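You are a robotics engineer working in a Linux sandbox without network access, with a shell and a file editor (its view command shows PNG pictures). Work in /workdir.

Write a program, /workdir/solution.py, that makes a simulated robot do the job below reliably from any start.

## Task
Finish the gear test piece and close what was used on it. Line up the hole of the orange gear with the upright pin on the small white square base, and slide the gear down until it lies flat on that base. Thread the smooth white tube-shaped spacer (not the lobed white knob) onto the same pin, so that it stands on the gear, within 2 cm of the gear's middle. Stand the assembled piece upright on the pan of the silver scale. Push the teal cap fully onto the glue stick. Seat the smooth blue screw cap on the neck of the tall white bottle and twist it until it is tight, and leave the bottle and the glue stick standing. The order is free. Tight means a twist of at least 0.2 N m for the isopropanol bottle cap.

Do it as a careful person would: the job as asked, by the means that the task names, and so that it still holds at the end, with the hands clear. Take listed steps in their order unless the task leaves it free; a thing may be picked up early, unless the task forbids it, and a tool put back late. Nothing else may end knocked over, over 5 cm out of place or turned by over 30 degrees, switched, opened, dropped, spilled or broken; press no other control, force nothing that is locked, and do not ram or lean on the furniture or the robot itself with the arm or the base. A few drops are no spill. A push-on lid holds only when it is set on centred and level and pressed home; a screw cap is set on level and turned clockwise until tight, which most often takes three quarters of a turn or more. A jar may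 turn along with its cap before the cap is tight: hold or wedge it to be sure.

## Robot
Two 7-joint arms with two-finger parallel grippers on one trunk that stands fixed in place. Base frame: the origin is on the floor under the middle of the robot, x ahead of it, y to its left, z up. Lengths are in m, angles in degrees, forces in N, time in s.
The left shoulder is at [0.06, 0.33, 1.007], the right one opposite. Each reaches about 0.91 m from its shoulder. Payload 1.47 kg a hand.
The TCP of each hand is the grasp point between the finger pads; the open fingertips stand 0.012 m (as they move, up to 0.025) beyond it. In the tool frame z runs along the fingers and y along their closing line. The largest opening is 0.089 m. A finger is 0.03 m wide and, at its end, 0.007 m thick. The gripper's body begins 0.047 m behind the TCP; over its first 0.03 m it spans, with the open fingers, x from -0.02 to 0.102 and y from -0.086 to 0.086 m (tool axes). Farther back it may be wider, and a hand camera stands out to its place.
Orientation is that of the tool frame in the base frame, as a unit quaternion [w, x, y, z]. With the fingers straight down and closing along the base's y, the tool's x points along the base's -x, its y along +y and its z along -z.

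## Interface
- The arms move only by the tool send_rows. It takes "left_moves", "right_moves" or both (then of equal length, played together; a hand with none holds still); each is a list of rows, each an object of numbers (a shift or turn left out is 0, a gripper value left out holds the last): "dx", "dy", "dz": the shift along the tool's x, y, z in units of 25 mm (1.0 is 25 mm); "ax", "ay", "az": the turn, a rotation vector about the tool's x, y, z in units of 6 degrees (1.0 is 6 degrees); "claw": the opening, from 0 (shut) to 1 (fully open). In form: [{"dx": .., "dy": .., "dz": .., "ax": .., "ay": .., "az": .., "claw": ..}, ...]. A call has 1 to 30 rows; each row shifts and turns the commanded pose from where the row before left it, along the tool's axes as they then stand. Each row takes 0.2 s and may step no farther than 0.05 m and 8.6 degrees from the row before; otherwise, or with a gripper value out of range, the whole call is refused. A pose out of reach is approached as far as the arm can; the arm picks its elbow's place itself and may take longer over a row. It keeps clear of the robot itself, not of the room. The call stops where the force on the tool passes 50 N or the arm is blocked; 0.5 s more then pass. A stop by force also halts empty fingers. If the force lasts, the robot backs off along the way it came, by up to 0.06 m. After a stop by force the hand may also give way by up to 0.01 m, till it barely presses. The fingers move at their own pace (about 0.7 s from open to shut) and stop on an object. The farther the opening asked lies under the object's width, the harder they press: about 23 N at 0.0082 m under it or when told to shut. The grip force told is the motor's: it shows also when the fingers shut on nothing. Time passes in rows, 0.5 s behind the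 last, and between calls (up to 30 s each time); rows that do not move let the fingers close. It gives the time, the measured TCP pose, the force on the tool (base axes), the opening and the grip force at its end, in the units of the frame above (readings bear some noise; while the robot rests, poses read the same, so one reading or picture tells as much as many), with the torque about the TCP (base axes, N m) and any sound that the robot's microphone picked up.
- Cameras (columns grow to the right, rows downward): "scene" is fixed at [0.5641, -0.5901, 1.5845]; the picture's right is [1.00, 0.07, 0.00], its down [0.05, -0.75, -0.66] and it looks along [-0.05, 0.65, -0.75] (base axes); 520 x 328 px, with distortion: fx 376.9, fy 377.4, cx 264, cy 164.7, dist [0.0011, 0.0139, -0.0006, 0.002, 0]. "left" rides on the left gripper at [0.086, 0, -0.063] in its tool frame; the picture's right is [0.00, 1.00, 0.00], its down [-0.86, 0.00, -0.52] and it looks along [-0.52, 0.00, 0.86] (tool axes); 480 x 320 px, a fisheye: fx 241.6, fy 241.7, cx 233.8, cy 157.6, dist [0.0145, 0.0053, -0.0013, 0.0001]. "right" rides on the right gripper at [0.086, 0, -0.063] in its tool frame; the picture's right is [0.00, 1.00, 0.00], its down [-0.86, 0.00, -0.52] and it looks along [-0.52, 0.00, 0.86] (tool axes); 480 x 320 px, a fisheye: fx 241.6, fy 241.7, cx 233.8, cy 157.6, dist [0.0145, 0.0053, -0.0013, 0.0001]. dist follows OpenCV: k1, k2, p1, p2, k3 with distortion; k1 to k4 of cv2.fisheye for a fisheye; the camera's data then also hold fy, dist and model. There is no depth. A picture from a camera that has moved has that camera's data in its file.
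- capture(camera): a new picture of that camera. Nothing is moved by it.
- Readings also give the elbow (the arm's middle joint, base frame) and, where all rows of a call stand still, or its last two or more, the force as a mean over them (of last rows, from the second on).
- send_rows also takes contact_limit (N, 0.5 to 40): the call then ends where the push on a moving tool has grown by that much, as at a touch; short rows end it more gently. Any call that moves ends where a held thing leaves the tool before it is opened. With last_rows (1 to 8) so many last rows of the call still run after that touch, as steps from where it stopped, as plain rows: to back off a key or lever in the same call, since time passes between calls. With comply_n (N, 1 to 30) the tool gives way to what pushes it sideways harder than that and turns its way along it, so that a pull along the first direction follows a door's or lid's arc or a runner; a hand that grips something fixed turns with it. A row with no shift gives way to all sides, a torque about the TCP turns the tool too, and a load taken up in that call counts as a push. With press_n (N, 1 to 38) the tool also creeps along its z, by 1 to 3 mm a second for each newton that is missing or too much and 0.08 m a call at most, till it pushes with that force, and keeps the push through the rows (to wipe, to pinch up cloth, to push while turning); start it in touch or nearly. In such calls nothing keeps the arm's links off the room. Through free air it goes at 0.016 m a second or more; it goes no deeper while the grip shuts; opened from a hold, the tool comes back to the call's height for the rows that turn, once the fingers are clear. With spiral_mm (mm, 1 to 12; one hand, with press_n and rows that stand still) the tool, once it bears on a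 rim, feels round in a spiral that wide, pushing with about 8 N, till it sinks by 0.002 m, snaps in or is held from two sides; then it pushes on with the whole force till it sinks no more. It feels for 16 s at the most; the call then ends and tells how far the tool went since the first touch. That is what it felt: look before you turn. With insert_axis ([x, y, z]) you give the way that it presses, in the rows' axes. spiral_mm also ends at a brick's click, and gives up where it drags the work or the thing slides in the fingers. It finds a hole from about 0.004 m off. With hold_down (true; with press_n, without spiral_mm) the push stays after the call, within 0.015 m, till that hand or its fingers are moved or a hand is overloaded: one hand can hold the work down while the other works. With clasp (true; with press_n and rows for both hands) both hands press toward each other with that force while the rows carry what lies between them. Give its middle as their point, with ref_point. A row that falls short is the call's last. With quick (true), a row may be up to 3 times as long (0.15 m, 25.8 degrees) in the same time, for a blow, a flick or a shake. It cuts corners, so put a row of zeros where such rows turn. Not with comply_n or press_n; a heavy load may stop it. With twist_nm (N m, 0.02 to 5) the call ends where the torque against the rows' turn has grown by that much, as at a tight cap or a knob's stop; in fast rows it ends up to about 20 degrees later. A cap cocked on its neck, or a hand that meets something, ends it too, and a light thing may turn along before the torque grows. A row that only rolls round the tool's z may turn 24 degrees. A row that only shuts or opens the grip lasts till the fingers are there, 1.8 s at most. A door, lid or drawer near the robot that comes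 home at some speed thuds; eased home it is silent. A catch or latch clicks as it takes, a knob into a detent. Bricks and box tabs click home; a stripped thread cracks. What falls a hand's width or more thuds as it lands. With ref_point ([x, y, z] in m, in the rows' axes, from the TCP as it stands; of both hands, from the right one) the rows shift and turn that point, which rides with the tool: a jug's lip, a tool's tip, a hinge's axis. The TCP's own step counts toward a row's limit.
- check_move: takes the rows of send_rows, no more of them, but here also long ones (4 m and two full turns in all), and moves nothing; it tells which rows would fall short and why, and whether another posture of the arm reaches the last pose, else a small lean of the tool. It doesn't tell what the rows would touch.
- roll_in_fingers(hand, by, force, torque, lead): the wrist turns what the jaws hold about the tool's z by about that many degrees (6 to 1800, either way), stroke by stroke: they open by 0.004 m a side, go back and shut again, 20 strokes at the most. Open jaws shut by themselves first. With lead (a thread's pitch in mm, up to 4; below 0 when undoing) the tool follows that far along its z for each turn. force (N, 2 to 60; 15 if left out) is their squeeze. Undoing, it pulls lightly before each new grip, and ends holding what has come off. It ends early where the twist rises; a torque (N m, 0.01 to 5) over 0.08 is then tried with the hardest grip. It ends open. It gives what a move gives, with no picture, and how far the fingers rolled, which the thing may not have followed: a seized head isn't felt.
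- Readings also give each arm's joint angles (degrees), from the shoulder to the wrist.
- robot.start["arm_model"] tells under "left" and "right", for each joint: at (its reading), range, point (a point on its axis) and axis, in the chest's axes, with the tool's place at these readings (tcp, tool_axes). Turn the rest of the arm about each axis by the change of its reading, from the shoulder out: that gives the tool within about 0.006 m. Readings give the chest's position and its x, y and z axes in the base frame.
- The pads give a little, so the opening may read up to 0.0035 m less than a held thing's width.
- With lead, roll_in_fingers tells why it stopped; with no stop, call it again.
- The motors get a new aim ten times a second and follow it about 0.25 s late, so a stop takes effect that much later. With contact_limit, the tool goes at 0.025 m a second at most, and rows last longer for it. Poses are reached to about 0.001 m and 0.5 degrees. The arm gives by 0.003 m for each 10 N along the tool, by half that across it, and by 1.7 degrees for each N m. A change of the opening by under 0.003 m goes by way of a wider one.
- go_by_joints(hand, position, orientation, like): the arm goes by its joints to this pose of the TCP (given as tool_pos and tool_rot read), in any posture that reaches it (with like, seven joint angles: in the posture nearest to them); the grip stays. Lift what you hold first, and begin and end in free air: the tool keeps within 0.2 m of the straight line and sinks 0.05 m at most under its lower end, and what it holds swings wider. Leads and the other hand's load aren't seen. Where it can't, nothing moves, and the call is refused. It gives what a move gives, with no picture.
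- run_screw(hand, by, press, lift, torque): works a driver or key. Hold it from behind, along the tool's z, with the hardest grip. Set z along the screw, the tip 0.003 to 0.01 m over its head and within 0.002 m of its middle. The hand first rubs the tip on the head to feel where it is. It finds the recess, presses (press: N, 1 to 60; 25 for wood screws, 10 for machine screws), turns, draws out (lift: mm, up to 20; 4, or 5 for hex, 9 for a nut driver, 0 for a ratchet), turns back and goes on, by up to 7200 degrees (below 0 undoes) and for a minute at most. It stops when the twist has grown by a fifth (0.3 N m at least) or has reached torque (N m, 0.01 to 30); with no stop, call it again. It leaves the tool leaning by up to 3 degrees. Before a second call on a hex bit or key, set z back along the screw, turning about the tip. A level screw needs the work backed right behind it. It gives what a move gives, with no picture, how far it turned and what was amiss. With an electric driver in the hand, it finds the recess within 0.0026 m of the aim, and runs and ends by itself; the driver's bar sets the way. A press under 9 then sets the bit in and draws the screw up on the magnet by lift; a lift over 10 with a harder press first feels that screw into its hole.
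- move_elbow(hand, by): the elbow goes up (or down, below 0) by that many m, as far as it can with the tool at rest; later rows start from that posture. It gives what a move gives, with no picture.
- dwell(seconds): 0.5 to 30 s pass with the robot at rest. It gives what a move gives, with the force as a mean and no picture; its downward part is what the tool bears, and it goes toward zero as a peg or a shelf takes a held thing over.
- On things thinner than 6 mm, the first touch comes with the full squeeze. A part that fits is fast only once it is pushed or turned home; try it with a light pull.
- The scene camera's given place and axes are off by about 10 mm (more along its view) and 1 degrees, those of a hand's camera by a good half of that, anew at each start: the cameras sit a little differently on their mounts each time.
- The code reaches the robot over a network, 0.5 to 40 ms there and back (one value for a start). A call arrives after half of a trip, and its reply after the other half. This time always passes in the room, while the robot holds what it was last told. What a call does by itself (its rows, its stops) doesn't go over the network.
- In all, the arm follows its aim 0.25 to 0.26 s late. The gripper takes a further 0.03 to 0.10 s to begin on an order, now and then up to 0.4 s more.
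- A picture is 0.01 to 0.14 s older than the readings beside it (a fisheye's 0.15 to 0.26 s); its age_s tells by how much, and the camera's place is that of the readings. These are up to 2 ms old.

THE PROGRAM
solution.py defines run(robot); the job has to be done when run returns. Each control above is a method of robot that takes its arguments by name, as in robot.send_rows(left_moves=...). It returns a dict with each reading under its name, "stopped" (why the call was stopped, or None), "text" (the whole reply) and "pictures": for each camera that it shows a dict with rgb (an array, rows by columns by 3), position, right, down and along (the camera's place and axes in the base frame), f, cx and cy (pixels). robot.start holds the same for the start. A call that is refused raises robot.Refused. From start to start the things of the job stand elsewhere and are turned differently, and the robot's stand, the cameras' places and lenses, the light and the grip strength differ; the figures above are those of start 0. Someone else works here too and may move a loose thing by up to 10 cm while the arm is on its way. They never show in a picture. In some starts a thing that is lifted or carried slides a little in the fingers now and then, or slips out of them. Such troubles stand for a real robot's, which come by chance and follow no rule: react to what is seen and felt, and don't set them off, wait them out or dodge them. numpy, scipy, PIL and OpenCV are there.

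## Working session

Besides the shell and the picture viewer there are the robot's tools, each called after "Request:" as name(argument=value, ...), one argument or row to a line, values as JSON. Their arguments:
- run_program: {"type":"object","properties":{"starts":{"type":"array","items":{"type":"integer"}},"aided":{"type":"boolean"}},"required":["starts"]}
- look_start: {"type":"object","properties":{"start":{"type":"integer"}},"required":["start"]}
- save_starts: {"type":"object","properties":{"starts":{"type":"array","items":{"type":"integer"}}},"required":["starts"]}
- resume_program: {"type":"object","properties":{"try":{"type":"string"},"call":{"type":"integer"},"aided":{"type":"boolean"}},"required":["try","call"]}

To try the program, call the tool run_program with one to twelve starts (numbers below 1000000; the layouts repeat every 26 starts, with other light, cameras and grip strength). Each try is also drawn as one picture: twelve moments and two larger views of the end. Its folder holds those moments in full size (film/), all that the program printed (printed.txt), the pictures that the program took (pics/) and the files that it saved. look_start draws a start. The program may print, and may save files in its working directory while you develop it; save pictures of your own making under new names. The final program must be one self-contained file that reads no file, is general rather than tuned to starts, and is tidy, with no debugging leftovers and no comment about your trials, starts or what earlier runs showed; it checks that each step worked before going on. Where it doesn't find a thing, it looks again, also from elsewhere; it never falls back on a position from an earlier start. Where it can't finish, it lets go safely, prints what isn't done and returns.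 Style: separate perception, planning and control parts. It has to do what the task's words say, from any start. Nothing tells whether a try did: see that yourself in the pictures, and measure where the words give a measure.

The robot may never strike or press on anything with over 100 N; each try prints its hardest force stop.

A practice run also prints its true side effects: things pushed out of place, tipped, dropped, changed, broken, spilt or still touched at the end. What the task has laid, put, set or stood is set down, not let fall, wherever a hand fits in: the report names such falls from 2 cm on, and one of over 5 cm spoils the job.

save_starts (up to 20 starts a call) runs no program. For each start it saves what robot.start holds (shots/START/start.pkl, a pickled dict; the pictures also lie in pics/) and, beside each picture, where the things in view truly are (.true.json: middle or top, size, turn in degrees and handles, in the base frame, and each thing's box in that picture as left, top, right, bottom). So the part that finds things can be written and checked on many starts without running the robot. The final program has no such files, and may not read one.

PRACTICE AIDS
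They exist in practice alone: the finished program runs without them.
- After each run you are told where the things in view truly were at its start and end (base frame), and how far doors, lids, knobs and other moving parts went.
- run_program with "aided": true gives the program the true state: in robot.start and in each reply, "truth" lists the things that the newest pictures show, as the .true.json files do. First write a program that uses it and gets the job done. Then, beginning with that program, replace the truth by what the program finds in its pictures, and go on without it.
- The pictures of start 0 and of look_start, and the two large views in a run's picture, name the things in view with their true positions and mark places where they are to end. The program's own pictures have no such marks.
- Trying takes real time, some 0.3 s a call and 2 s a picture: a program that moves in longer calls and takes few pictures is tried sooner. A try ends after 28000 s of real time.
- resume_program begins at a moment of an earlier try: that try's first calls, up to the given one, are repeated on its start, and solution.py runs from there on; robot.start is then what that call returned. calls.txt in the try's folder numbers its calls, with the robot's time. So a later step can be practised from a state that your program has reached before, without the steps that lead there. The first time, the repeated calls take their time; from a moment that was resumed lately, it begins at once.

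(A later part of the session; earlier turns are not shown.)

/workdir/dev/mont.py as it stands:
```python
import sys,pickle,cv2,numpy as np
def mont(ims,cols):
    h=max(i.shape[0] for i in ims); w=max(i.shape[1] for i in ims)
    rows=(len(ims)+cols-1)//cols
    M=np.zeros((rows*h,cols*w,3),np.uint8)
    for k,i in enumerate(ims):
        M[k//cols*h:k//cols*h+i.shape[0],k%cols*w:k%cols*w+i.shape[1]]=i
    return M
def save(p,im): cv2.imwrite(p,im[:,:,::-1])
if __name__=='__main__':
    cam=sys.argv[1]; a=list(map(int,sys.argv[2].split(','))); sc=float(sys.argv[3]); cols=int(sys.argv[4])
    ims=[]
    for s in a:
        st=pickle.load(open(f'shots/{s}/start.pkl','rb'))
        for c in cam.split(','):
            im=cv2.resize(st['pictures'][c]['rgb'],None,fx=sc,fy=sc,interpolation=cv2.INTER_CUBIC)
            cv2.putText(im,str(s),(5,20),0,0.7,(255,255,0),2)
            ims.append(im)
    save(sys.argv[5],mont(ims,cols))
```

View /workdir/view/a.png

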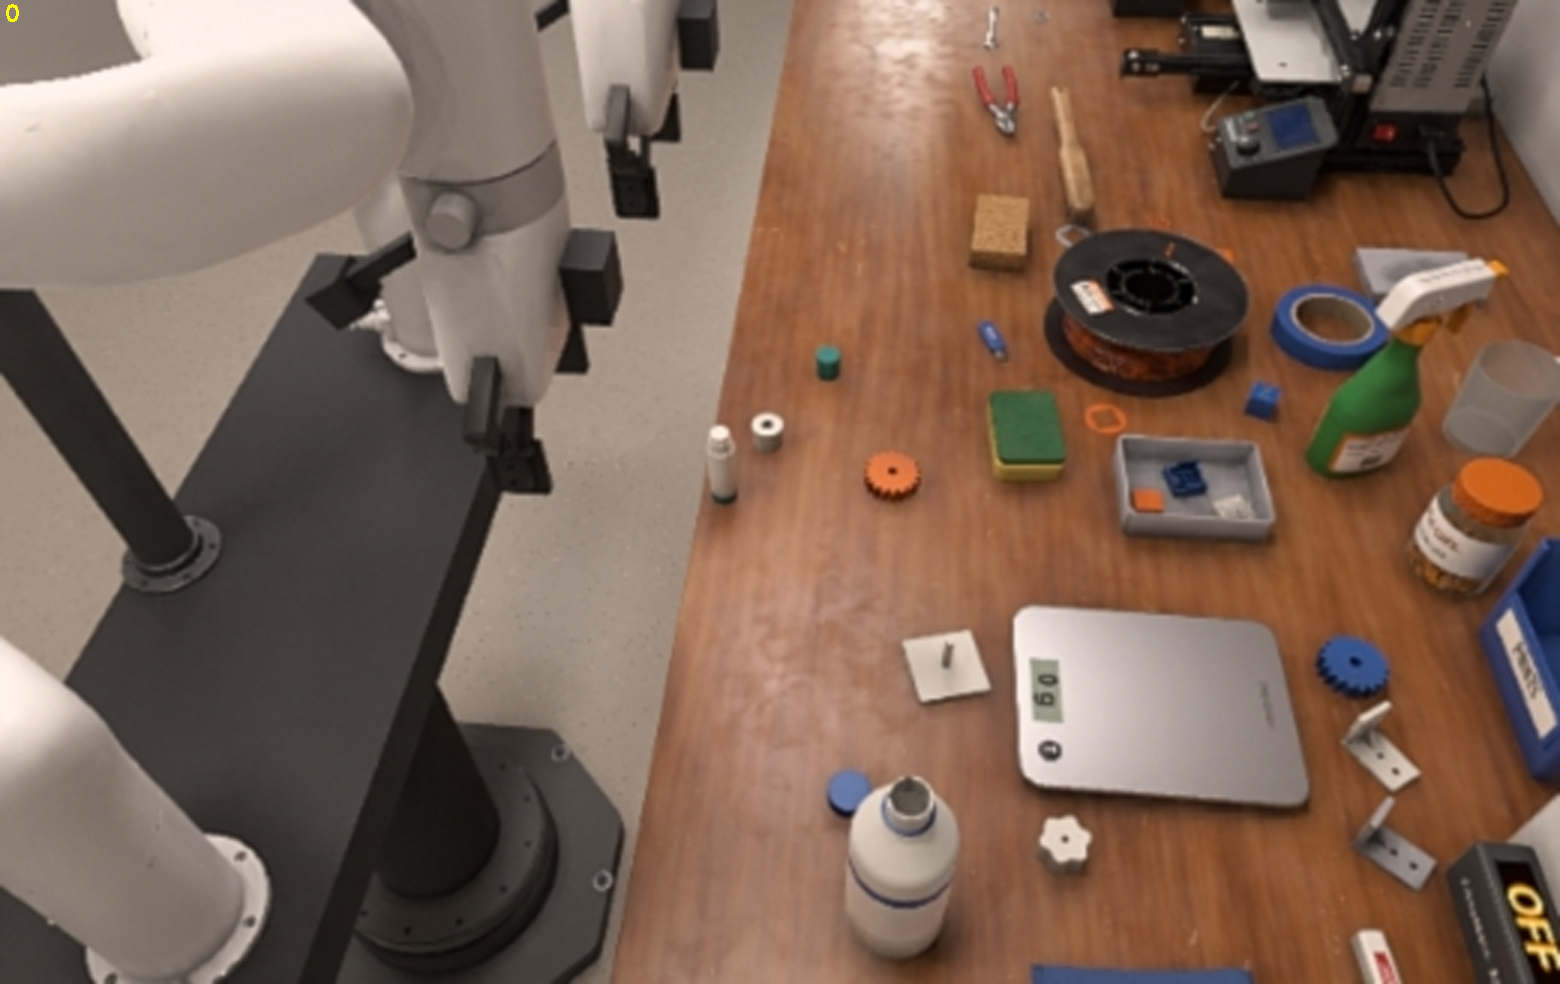

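View /workdir/view/b.png

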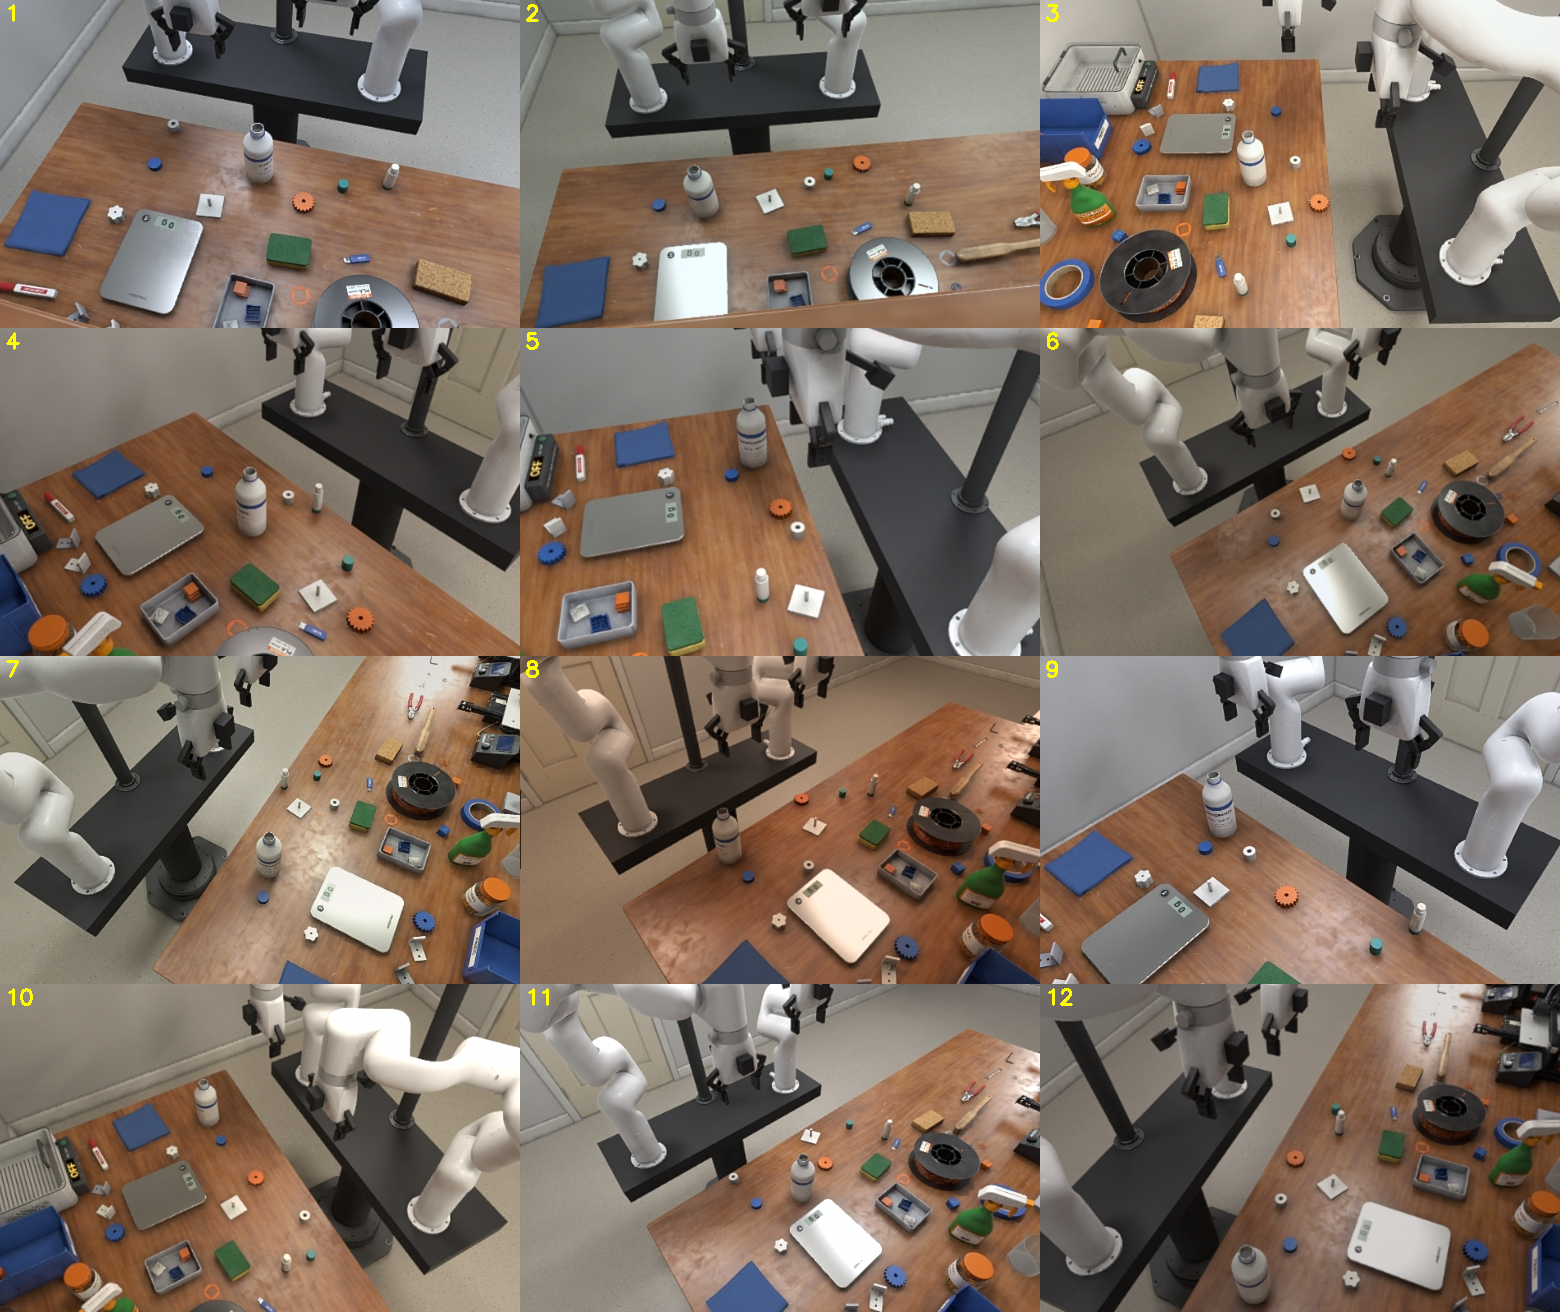

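View /workdir/view/c.png

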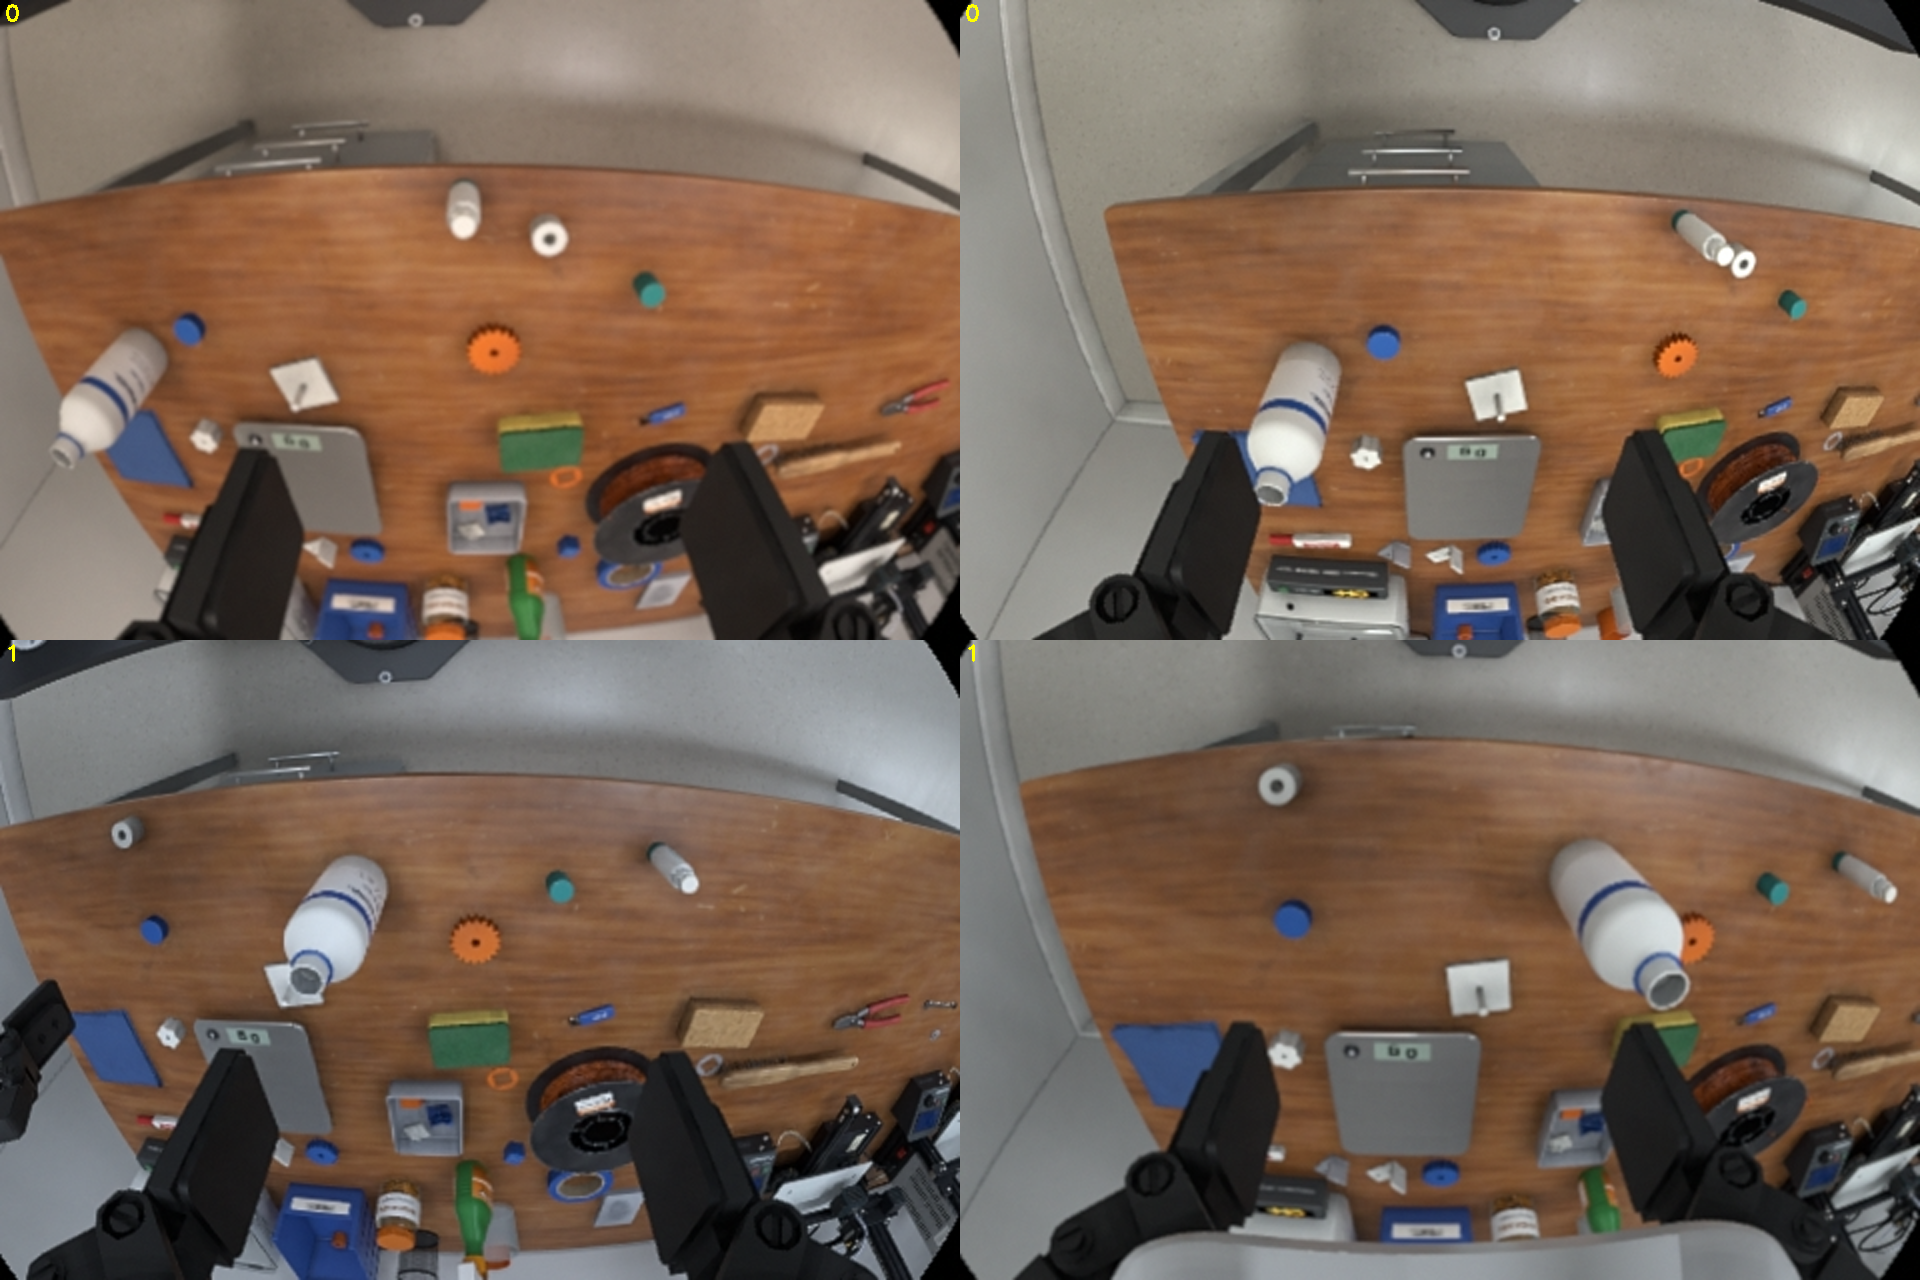

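```bash
cd /workdir; cat > dev/cams.py <<'E'
import json,pickle,numpy as np
from scipy.spatial.transform import Rotation as R
np.set_printoptions(precision=3,suppress=True,linewidth=200)
for s in range(40):
    st=pickle.load(open(f'shots/{s}/start.pkl','rb'))
    o=f'{s:2d} '
    for h in ['left','right']:
        q=st[h+'_tool_rot']; Rm=R.from_quat([*q[1:],q[0]]).as_matrix(); p=np.array(st[h+'_tool_pos'])
        c=st['pictures'][h]
        o+=f"{p} {q} cam{Rm.T@(c['position']-p)} al{Rm.T@c['along']} f{c['f']} {c['model']} {c['rgb'].shape[:2]} | "
    print(o)
for s in range(0,40,2):
    st=pickle.load(open(f'shots/{s}/start.pkl','rb'))
    c=st['pictures']['scene']
    print(s,c['position'],c['along'],c['f'],c['model'],c['rgb'].shape,st['left_joint angles'],st['right_joint angles'])
E
python3 dev/cams.py; python3 - <<'E'
import json,glob,collections
S=collections.defaultdict(set)
for f in glob.glob('/workdir/shots/*/pics/*.true.json'):
    for t in json.load(open(f))['things']:
        S[t['name']].add((tuple(t.get('size',())),t.get('tilt'),tuple(t.get('foot_top_z',()))))
for k,v in S.items(): print(k,v)
E
```

```text
 0 [0.376 0.11  1.118] [0.0, 0.0, 1.0, 0.0] cam[ 0.085 -0.001 -0.062] al[-0.517 -0.001  0.856] f241.6 fisheye (320, 480) | [ 0.36  -0.153  1.122] [0.0, 0.0, 1.0, 0.0] cam[ 0.086  0.    -0.064] al[-0.517 -0.001  0.856] f241.6 fisheye (320, 480) | 
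 1 [0.347 0.182 1.163] [0.0, 0.0, 1.0, 0.0] cam[ 0.086 -0.001 -0.063] al[-0.518  0.001  0.855] f241.6 fisheye (320, 480) | [ 0.384 -0.076  1.084] [0.0, 0.0, 1.0, 0.0] cam[ 0.086  0.    -0.064] al[-0.518  0.002  0.855] f241.6 fisheye (320, 480) | 
 2 [0.337 0.199 1.176] [0.0, 0.0, 1.0, 0.0] cam[ 0.087 -0.001 -0.063] al[-0.518  0.     0.856] f241.6 fisheye (320, 480) | [ 0.387 -0.059  1.117] [0.0, 0.0, 1.0, 0.0] cam[ 0.086 -0.    -0.063] al[-0.518 -0.     0.856] f241.6 fisheye (320, 480) | 
 3 [0.328 0.214 1.178] [0.0, 0.0, 1.0, 0.0] cam[ 0.086  0.001 -0.062] al[-0.517  0.002  0.856] f241.6 fisheye (320, 480) | [ 0.497 -0.08   1.131] [0.0, 0.0, 1.0, 0.0] cam[ 0.086  0.001 -0.064] al[-0.517  0.001  0.856] f241.6 fisheye (320, 480) | 
 4 [0.35  0.175 1.152] [0.0, 0.0, 1.0, 0.0] cam[ 0.087  0.001 -0.063] al[-0.517 -0.     0.856] f241.6 fisheye (320, 480) | [ 0.369 -0.131  1.086] [0.0, 0.0, 1.0, 0.0] cam[ 0.087 -0.    -0.064] al[-0.517 -0.     0.856] f241.6 fisheye (320, 480) | 
 5 [0.361 0.152 1.142] [0.0, 0.0, 1.0, 0.0] cam[ 0.086  0.001 -0.062] al[-0.517  0.003  0.856] f241.6 fisheye (320, 480) | [ 0.366 -0.14   1.096] [0.0, 0.0, 1.0, 0.0] cam[ 0.087  0.    -0.064] al[-0.517  0.002  0.856] f241.6 fisheye (320, 480) | 
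 6 [0.335 0.203 1.174] [0.0, 0.0, 1.0, 0.0] cam[ 0.088  0.001 -0.062] al[-0.518 -0.001  0.856] f241.6 fisheye (320, 480) | [ 0.373 -0.118  1.168] [0.0, 0.0, 1.0, 0.0] cam[ 0.087 -0.    -0.064] al[-0.518 -0.001  0.855] f241.6 fisheye (320, 480) | 
 7 [0.329 0.213 1.131] [0.0, 0.0, 1.0, 0.0] cam[ 0.085 -0.001 -0.062] al[-0.517 -0.     0.856] f241.6 fisheye (320, 480) | [ 0.386 -0.065  1.164] [0.0, 0.0, 1.0, 0.0] cam[ 0.086  0.    -0.064] al[-0.518 -0.     0.856] f241.6 fisheye (320, 480) | 
 8 [0.347 0.181 1.122] [0.0, 0.0, 1.0, 0.0] cam[ 0.087  0.    -0.062] al[-0.517  0.     0.856] f241.6 fisheye (320, 480) | [ 0.379 -0.098  1.099] [0.0, 0.0, 1.0, 0.0] cam[ 0.086 -0.001 -0.064] al[-0.517  0.     0.856] f241.6 fisheye (320, 480) | 
 9 [0.347 0.181 1.154] [0.0, 0.0, 1.0, 0.0] cam[ 0.086  0.001 -0.063] al[-0.518 -0.001  0.855] f241.6 fisheye (320, 480) | [ 0.36  -0.153  1.085] [0.0, 0.0, 1.0, 0.0] cam[ 0.087  0.001 -0.064] al[-0.518 -0.001  0.855] f241.6 fisheye (320, 480) | 
10 [0.364 0.145 1.18 ] [0.0, 0.0, 1.0, 0.0] cam[ 0.088 -0.001 -0.062] al[-0.516 -0.001  0.857] f241.6 fisheye (320, 480) | [ 0.362 -0.149  1.18 ] [0.0, 0.0, 1.0, 0.0] cam[ 0.086 -0.    -0.064] al[-0.516 -0.001  0.856] f241.6 fisheye (320, 480) | 
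11 [0.343 0.188 1.182] [0.0, 0.0, 1.0, 0.0] cam[ 0.087 -0.001 -0.062] al[-0.517 -0.001  0.856] f241.6 fisheye (320, 480) | [ 0.383 -0.081  1.101] [0.0, 0.0, 1.0, 0.0] cam[ 0.086  0.    -0.064] al[-0.517 -0.001  0.856] f241.6 fisheye (320, 480) | 
12 [0.358 0.16  1.112] [0.0, 0.0, 1.0, 0.0] cam[ 0.084  0.    -0.058] al[-0.516 -0.     0.857] f241.6 fisheye (320, 480) | [ 0.372 -0.121  1.179] [0.0, 0.0, 1.0, 0.0] cam[ 0.086 -0.    -0.064] al[-0.516  0.     0.857] f241.6 fisheye (320, 480) | 
13 [0.332 0.208 1.152] [0.0, 0.0, 1.0, 0.0] cam[ 0.085  0.001 -0.062] al[-0.519 -0.     0.855] f241.6 fisheye (320, 480) | [ 0.458 -0.069  1.158] [0.0, 0.0, 1.0, 0.0] cam[ 0.087  0.001 -0.064] al[-0.519  0.     0.855] f241.6 fisheye (320, 480) | 
14 [0.356 0.296 1.093] [0.0, 0.0, 1.0, 0.0] cam[ 0.085 -0.001 -0.062] al[-0.517  0.     0.856] f241.6 fisheye (320, 480) | [ 0.385 -0.07   1.105] [0.0, 0.0, 1.0, 0.0] cam[ 0.085  0.    -0.064] al[-0.517  0.     0.856] f241.6 fisheye (320, 480) | 
15 [0.344 0.188 1.159] [0.0, 0.0, 1.0, 0.0] cam[ 0.087  0.    -0.063] al[-0.517 -0.001  0.856] f241.6 fisheye (320, 480) | [ 0.372 -0.121  1.179] [0.0, 0.0, 1.0, 0.0] cam[ 0.087 -0.    -0.064] al[-0.517 -0.001  0.856] f241.6 fisheye (320, 480) | 
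16 [0.362 0.289 1.097] [0.0, 0.0, 1.0, 0.0] cam[ 0.088 -0.001 -0.062] al[-0.517 -0.     0.856] f241.6 fisheye (320, 480) | [ 0.458 -0.067  1.161] [0.0, 0.0, 1.0, 0.0] cam[ 0.086 -0.    -0.064] al[-0.517  0.     0.856] f241.6 fisheye (320, 480) | 
17 [0.373 0.117 1.183] [0.0, 0.0, 1.0, 0.0] cam[ 0.087  0.001 -0.062] al[-0.515  0.001  0.857] f241.6 fisheye (320, 480) | [ 0.411 -0.212  1.095] [0.0, 0.0, 1.0, 0.0] cam[ 0.087 -0.001 -0.064] al[-0.515  0.     0.857] f241.6 fisheye (320, 480) | 
18 [0.356 0.164 1.157] [0.0, 0.0, 1.0, 0.0] cam[ 0.086 -0.001 -0.062] al[-0.516 -0.002  0.857] f241.6 fisheye (320, 480) | [ 0.379 -0.099  1.1  ] [0.0, 0.0, 1.0, 0.0] cam[ 0.086 -0.    -0.064] al[-0.516 -0.002  0.857] f241.6 fisheye (320, 480) | 
19 [0.364 0.144 1.087] [0.0, 0.0, 1.0, 0.0] cam[ 0.087 -0.001 -0.062] al[-0.517  0.     0.856] f241.6 fisheye (320, 480) | [ 0.366 -0.139  1.165] [0.0, 0.0, 1.0, 0.0] cam[ 0.086 -0.    -0.064] al[-0.517  0.     0.856] f241.6 fisheye (320, 480) | 
20 [0.343 0.31  1.135] [0.001, 0.0, 1.0, 0.0] cam[ 0.087  0.    -0.062] al[-0.516 -0.001  0.857] f241.6 fisheye (320, 480) | [ 0.385 -0.073  1.139] [0.0, 0.0, 1.0, 0.0] cam[ 0.086 -0.001 -0.064] al[-0.517 -0.001  0.856] f241.6 fisheye (320, 480) | 
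21 [0.35  0.174 1.146] [0.0, 0.0, 1.0, 0.0] cam[ 0.086 -0.001 -0.062] al[-0.517 -0.001  0.856] f241.6 fisheye (320, 480) | [ 0.43  -0.172  1.078] [0.0, 0.0, 1.0, 0.0] cam[ 0.086  0.    -0.063] al[-0.517 -0.     0.856] f241.6 fisheye (320, 480) | 
22 [0.392 0.297 1.077] [0.0, 0.0, 1.0, 0.0] cam[ 0.085  0.    -0.062] al[-0.516  0.     0.857] f241.6 fisheye (320, 480) | [ 0.387 -0.06   1.172] [0.0, 0.0, 1.0, 0.0] cam[ 0.086  0.001 -0.064] al[-0.516  0.     0.857] f241.6 fisheye (320, 480) | 
23 [0.364 0.144 1.104] [0.0, 0.0, 1.0, 0.0] cam[ 0.087  0.001 -0.063] al[-0.516  0.001  0.856] f241.6 fisheye (320, 480) | [ 0.364 -0.144  1.143] [0.0, 0.0, 1.0, 0.0] cam[ 0.086 -0.    -0.064] al[-0.517  0.001  0.856] f241.6 fisheye (320, 480) | 
24 [0.335 0.204 1.174] [0.0, 0.0, 1.0, 0.0] cam[ 0.087 -0.001 -0.063] al[-0.518  0.     0.855] f241.6 fisheye (320, 480) | [ 0.378 -0.102  1.183] [0.0, 0.0, 1.0, 0.0] cam[ 0.086 -0.    -0.064] al[-0.518 -0.     0.855] f241.6 fisheye (320, 480) | 
25 [0.343 0.189 1.137] [0.0, 0.0, 1.0, 0.0] cam[ 0.087 -0.001 -0.062] al[-0.519  0.     0.855] f241.6 fisheye (320, 480) | [ 0.369 -0.13   1.139] [0.0, 0.0, 1.0, 0.0] cam[ 0.086 -0.001 -0.064] al[-0.519  0.     0.855] f241.6 fisheye (320, 480) | 
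26 [0.374 0.116 1.182] [0.0, 0.0, 1.0, 0.0] cam[ 0.085  0.    -0.063] al[-0.516 -0.001  0.856] f241.6 fisheye (320, 480) | [ 0.368 -0.135  1.093] [0.0, 0.0, 1.0, 0.0] cam[ 0.087  0.    -0.063] al[-0.517 -0.001  0.856] f241.6 fisheye (320, 480) | 
27 [0.314 0.234 1.16 ] [0.0, 0.0, 1.0, 0.0] cam[ 0.086  0.001 -0.063] al[-0.516  0.002  0.857] f241.6 fisheye (320, 480) | [ 0.381 -0.092  1.076] [0.0, 0.0, 1.0, 0.0] cam[ 0.087  0.    -0.064] al[-0.516  0.002  0.856] f241.6 fisheye (320, 480) | 
28 [0.402 0.231 1.078] [0.0, 0.0, 1.0, 0.0] cam[ 0.087 -0.001 -0.062] al[-0.518 -0.001  0.855] f241.6 fisheye (320, 480) | [ 0.377 -0.107  1.15 ] [0.0, 0.0, 1.0, 0.0] cam[ 0.086 -0.001 -0.064] al[-0.518 -0.001  0.856] f241.6 fisheye (320, 480) | 
29 [0.369 0.28  1.083] [0.0, 0.0, 1.0, 0.0] cam[ 0.087  0.001 -0.062] al[-0.518  0.001  0.856] f241.6 fisheye (320, 480) | [ 0.382 -0.086  1.102] [0.0, 0.0, 1.0, 0.0] cam[ 0.087  0.    -0.064] al[-0.518  0.     0.855] f241.6 fisheye (320, 480) | 
30 [0.409 0.217 1.08 ] [0.001, 0.0, 1.0, 0.0] cam[ 0.087  0.001 -0.062] al[-0.516  0.001  0.856] f241.6 fisheye (320, 480) | [ 0.367 -0.138  1.183] [0.0, 0.0, 1.0, 0.0] cam[ 0.087 -0.    -0.064] al[-0.517  0.     0.856] f241.6 fisheye (320, 480) | 
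31 [0.365 0.141 1.108] [0.0, 0.0, 1.0, 0.0] cam[ 0.086  0.002 -0.062] al[-0.517  0.     0.856] f241.6 fisheye (320, 480) | [ 0.361 -0.152  1.086] [0.0, 0.0, 1.0, 0.0] cam[ 0.087  0.    -0.064] al[-0.517  0.     0.856] f241.6 fisheye (320, 480) | 
32 [0.405 0.225 1.076] [0.0, 0.0, 1.0, 0.0] cam[ 0.086  0.002 -0.062] al[-0.516 -0.     0.857] f241.6 fisheye (320, 480) | [ 0.373 -0.117  1.139] [0.0, 0.0, 1.0, 0.0] cam[ 0.087  0.    -0.064] al[-0.516  0.     0.856] f241.6 fisheye (320, 480) | 
33 [0.334 0.205 1.158] [0.0, 0.0, 1.0, 0.0] cam[ 0.087 -0.001 -0.062] al[-0.517 -0.001  0.856] f241.6 fisheye (320, 480) | [ 0.318 -0.04   1.18 ] [0.0, 0.0, 1.0, 0.0] cam[ 0.086 -0.    -0.064] al[-0.517 -0.     0.856] f241.6 fisheye (320, 480) | 
34 [0.39  0.249 1.084] [0.001, 0.0, 1.0, 0.0] cam[ 0.086  0.001 -0.062] al[-0.516 -0.     0.857] f241.6 fisheye (320, 480) | [ 0.363 -0.147  1.084] [0.0, 0.0, 1.0, 0.0] cam[ 0.086  0.001 -0.064] al[-0.516 -0.001  0.857] f241.6 fisheye (320, 480) | 
35 [0.367 0.136 1.182] [0.0, 0.0, 1.0, 0.0] cam[ 0.085  0.    -0.063] al[-0.517 -0.     0.856] f241.6 fisheye (320, 480) | [ 0.363 -0.147  1.109] [0.0, 0.0, 1.0, 0.0] cam[ 0.086  0.    -0.064] al[-0.516 -0.     0.856] f241.6 fisheye (320, 480) | 
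36 [0.369 0.131 1.095] [0.0, 0.0, 1.0, 0.0] cam[ 0.087  0.    -0.062] al[-0.516 -0.     0.857] f241.6 fisheye (320, 480) | [ 0.358 -0.158  1.129] [0.0, 0.0, 1.0, 0.0] cam[ 0.086 -0.001 -0.064] al[-0.516  0.     0.856] f241.6 fisheye (320, 480) | 
37 [0.331 0.209 1.159] [0.0, 0.0, 1.0, 0.0] cam[ 0.086  0.001 -0.062] al[-0.518 -0.     0.856] f241.6 fisheye (320, 480) | [ 0.381 -0.089  1.134] [0.001, 0.001, 1.0, -0.001] cam[ 0.086 -0.    -0.064] al[-0.517  0.001  0.856] f241.6 fisheye (320, 480) | 
38 [0.349 0.177 1.181] [0.0, 0.0, 1.0, 0.0] cam[ 0.087  0.001 -0.062] al[-0.518  0.     0.856] f241.6 fisheye (320, 480) | [ 0.375 -0.112  1.183] [0.0, 0.0, 1.0, 0.0] cam[ 0.087 -0.    -0.064] al[-0.518  0.     0.856] f241.6 fisheye (320, 480) | 
39 [0.41  0.215 1.127] [0.0, 0.0, 1.0, 0.0] cam[ 0.086  0.001 -0.063] al[-0.517 -0.001  0.856] f241.6 fisheye (320, 480) | [ 0.375 -0.114  1.081] [0.0, 0.0, 1.0, 0.0] cam[ 0.087  0.    -0.064] al[-0.517 -0.001  0.856] f241.6 fisheye (320, 480) | 
0 [ 0.564 -0.59   1.585] [-0.048  0.655 -0.754] 376.9 radial (328, 520, 3) [52.2, -17.9, -14.0, 109.8, -4.3, 87.6, -141.0] [61.5, -26.6, -22.7, 114.5, -10.0, 90.3, -139.0]
2 [1.06  0.045 1.7  ] [-0.582  0.057 -0.811] 386.2 radial (328, 520, 3) [58.4, -31.7, -20.7, 108.8, -10.9, 101.1, -141.5] [35.8, -9.6, 3.4, 102.8, 0.6, 86.9, -140.8]
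4 [1.015 0.555 1.542] [-0.491 -0.549 -0.676] 419.9 radial (328, 520, 3) [54.2, -28.0, -17.9, 111.2, -8.3, 95.6, -142.5] [56.8, -22.9, -19.1, 118.5, -7.4, 83.3, -140.0]
6 [ 0.816 -0.315  1.688] [-0.417  0.287 -0.862] 299.2 radial (328, 520, 3) [66.7, -34.6, -25.2, 109.4, -14.3, 102.1, -137.6] [55.2, -16.9, -16.6, 100.2, -4.8, 96.0, -141.2]
8 [ 0.93  -0.471  1.494] [-0.511  0.476 -0.716] 304.6 radial (328, 520, 3) [56.3, -31.1, -19.9, 118.0, -10.2, 91.6, -141.2] [49.4, -16.2, -11.2, 111.6, -3.1, 84.3, -141.0]
10 [0.786 0.621 1.95 ] [-0.278 -0.499 -0.821] 441.8 radial (328, 520, 3) [62.3, -21.6, -22.4, 101.0, -8.2, 99.0, -140.0] [57.3, -21.6, -19.1, 101.5, -7.0, 99.0, -141.6]
12 [ 0.687 -0.543  1.625] [-0.241  0.6   -0.763] 384.8 radial (328, 520, 3) [70.1, -30.4, -28.8, 117.1, -14.1, 90.1, -135.3] [56.6, -16.8, -17.7, 98.1, -5.1, 97.9, -141.1]
14 [ 0.988 -0.63   1.768] [-0.446  0.525 -0.725] 422.1 radial (328, 520, 3) [63.5, -47.2, -34.7, 125.7, -24.8, 95.3, -144.2] [38.5, -11.5, 0.2, 106.6, 0.0, 84.9, -141.3]
16 [0.694 0.785 1.451] [-0.277 -0.744 -0.608] 441.8 radial (328, 520, 3) [47.6, -38.8, -26.3, 125.0, -16.1, 90.8, -153.7] [23.7, 3.1, 10.3, 81.2, -0.6, 95.7, -146.1]
18 [ 0.685 -0.697  1.456] [-0.183  0.763 -0.619] 356.6 radial (328, 520, 3) [54.2, -25.7, -17.5, 108.9, -7.5, 95.7, -142.5] [52.8, -16.6, -14.1, 111.6, -4.0, 84.6, -140.3]
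20 [0.916 0.549 1.595] [-0.514 -0.472 -0.717] 409.5 radial (328, 520, 3) [64.0, -48.0, -32.5, 119.0, -24.2, 102.9, -144.8] [37.7, -10.9, 0.5, 100.2, 0.1, 90.6, -141.7]
22 [ 0.515 -0.698  1.436] [-0.089  0.795 -0.6  ] 441.8 radial (328, 520, 3) [79.4, -51.0, -45.7, 122.6, -34.1, 96.8, -138.1] [35.4, -7.1, 3.7, 90.9, 0.5, 96.2, -140.9]
24 [0.672 0.659 1.496] [-0.257 -0.752 -0.607] 441.8 radial (328, 520, 3) [68.3, -35.1, -26.0, 109.4, -14.9, 102.4, -136.8] [47.4, -12.7, -9.6, 94.2, -2.1, 98.3, -142.3]
26 [0.629 0.693 1.461] [-0.178 -0.753 -0.633] 441.8 radial (328, 520, 3) [62.6, -16.3, -22.2, 96.6, -6.1, 98.5, -139.7] [59.1, -23.8, -20.9, 117.6, -8.3, 84.8, -139.4]
28 [ 0.813 -0.636  1.438] [-0.423  0.632 -0.649] 313.1 radial (328, 520, 3) [77.5, -37.4, -43.5, 120.6, -24.8, 88.6, -138.9] [51.8, -15.9, -13.4, 102.7, -3.7, 92.8, -141.3]
30 [0.724 0.743 1.544] [-0.211 -0.718 -0.664] 345.8 radial (328, 520, 3) [84.4, -37.8, -47.2, 118.3, -26.8, 89.5, -135.8] [57.7, -19.4, -19.0, 99.3, -6.3, 99.1, -141.3]
32 [0.854 0.92  1.688] [-0.354 -0.71  -0.609] 441.8 radial (328, 520, 3) [67.8, -31.3, -38.2, 120.8, -18.8, 85.1, -144.4] [55.6, -18.6, -16.9, 106.5, -5.3, 91.3, -140.6]
34 [0.779 0.666 1.53 ] [-0.339 -0.64  -0.689] 414.4 radial (328, 520, 3) [82.7, -45.8, -44.6, 121.2, -30.4, 94.3, -134.3] [58.8, -26.2, -21.3, 120.9, -9.3, 83.8, -139.5]
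36 [0.659 0.628 1.482] [-0.266 -0.699 -0.664] 384.3 radial (328, 520, 3) [46.2, -21.6, -10.7, 117.0, -3.9, 84.3, -143.3] [56.2, -26.4, -19.0, 113.9, -8.3, 91.2, -141.2]
38 [0.533 0.652 1.557] [-0.122 -0.655 -0.745] 433.5 radial (328, 520, 3) [75.2, -30.6, -30.1, 104.4, -15.2, 102.3, -134.7] [48.1, -14.4, -10.8, 95.8, -2.7, 98.4, -142.7]
printed gear {((0.053, 0.05, 0.016), 0, (0.76, 0.776))}
test axle foot {((0.06, 0.06), None, ())}
printed spacer {((0.03, 0.029, 0.025), 0, (0.76, 0.785))}
printed test axle {((0.06, 0.06, 0.045), 0, (0.76, 0.805))}
kitchen scale pan {((0.146, 0.14), None, ())}
glue stick {((0.025, 0.025, 0.087), 0, (0.76, 0.847))}
isopropanol bottle {((0.07, 0.07, 0.183), 0, (0.76, 0.943))}
isopropanol bottle cap {((0.034, 0.034, 0.016), 0, (0.76, 0.776))}
kitchen scale tare button {((), None, ())}
glue stick cap {((0.025, 0.025, 0.028), 0, (0.76, 0.788))}
printed knob {((0.038, 0.033, 0.025), 0, (0.76, 0.785))}
sponge {((), None, ())}
usb stick {((0.058, 0.018, 0.009), 0, (0.76, 0.769))}
sanding block {((0.11, 0.062, 0.03), 0, (0.76, 0.79))}
peeled brim {((0.038, 0.038, 0.001), 0, (0.76, 0.761))}
part-used orange filament spool {((0.2, 0.2, 0.065), 0, (0.76, 0.825))}
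slipped failed print {((0.032, 0.027, 0.02), 0, (0.764, 0.784))}
```

Request:
look_start(
  start=24,
)

```text
clock: 0.0
left_tool_pos: [0.3345, 0.2036, 1.174]
left_tool_rot: [0.0, 0.0, 1.0, 0.0]
left_force: [0.5, 0.3, 1.1]
left_wrist_torque: [0.0, 0.01, 0.03]
left_width: 0.0889
left_finger_force: 0.0
left_joint angles: [68.3, -35.1, -26.0, 109.4, -14.9, 102.4, -136.8]
left_elbow: [0.0305, 0.4559, 1.2734]
right_tool_pos: [0.3782, -0.1015, 1.1835]
right_tool_rot: [0.0, 0.0, 1.0, 0.0]
right_force: [0.4, -0.3, -0.1]
right_wrist_torque: [-0.04, 0.0, 0.0]
right_width: 0.089
right_finger_force: 0.0
right_joint angles: [47.4, -12.7, -9.6, 94.2, -2.1, 98.3, -142.3]
right_elbow: [0.0561, -0.3457, 1.3048]
chest position: [-0.0001, 0.0001, 1.0069]
chest axes: [[1.0, 0.0, 0.0], [0.0, 1.0, 0.0], [0.0, 0.0, 1.0]]
pictures: runs/003_start24/pics/000_scene.png, runs/003_start24/pics/000_right.png, runs/003_start24/pics/000_left.png
```

```bash
cd /workdir; python3 dev/mont.py right 0,1,2,3,4,5,6,7,8,9,10,11,12,13,14,15 1 4 view/a.png; python3 dev/mont.py left 0,1,2,3,4,5,6,7,8,9,10,11,12,13,14,15 1 4 view/b.png; python3 - <<'E'
import pickle
for s in range(8):
    st=pickle.load(open(f'/workdir/shots/{s}/start.pkl','rb'))
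    print(s,[(st['pictures'][h]['cx'],st['pictures'][h]['cy'],st['pictures'][h]['fy'],list(st['pictures'][h]['dist'])) for h in ['left','right']])
E
```

```text
0 [(233.8, 157.6, 241.7, [np.float64(0.0145), np.float64(0.0053), np.float64(-0.0013), np.float64(0.0001)]), (233.8, 157.6, 241.7, [np.float64(0.0145), np.float64(0.0053), np.float64(-0.0013), np.float64(0.0001)])]
1 [(233.8, 157.6, 241.7, [np.float64(0.0145), np.float64(0.0053), np.float64(-0.0013), np.float64(0.0001)]), (233.8, 157.6, 241.7, [np.float64(0.0145), np.float64(0.0053), np.float64(-0.0013), np.float64(0.0001)])]
2 [(233.8, 157.6, 241.7, [np.float64(0.0145), np.float64(0.0053), np.float64(-0.0013), np.float64(0.0001)]), (233.8, 157.6, 241.7, [np.float64(0.0145), np.float64(0.0053), np.float64(-0.0013), np.float64(0.0001)])]
3 [(233.8, 157.6, 241.7, [np.float64(0.0145), np.float64(0.0053), np.float64(-0.0013), np.float64(0.0001)]), (233.8, 157.6, 241.7, [np.float64(0.0145), np.float64(0.0053), np.float64(-0.0013), np.float64(0.0001)])]
4 [(233.8, 157.6, 241.7, [np.float64(0.0145), np.float64(0.0053), np.float64(-0.0013), np.float64(0.0001)]), (233.8, 157.6, 241.7, [np.float64(0.0145), np.float64(0.0053), np.float64(-0.0013), np.float64(0.0001)])]
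5 [(233.8, 157.6, 241.7, [np.float64(0.0145), np.float64(0.0053), np.float64(-0.0013), np.float64(0.0001)]), (233.8, 157.6, 241.7, [np.float64(0.0145), np.float64(0.0053), np.float64(-0.0013), np.float64(0.0001)])]
6 [(233.8, 157.6, 241.7, [np.float64(0.0145), np.float64(0.0053), np.float64(-0.0013), np.float64(0.0001)]), (233.8, 157.6, 241.7, [np.float64(0.0145), np.float64(0.0053), np.float64(-0.0013), np.float64(0.0001)])]
7 [(233.8, 157.6, 241.7, [np.float64(0.0145), np.float64(0.0053), np.float64(-0.0013), np.float64(0.0001)]), (233.8, 157.6, 241.7, [np.float64(0.0145), np.float64(0.0053), np.float64(-0.0013), np.float64(0.0001)])]
```

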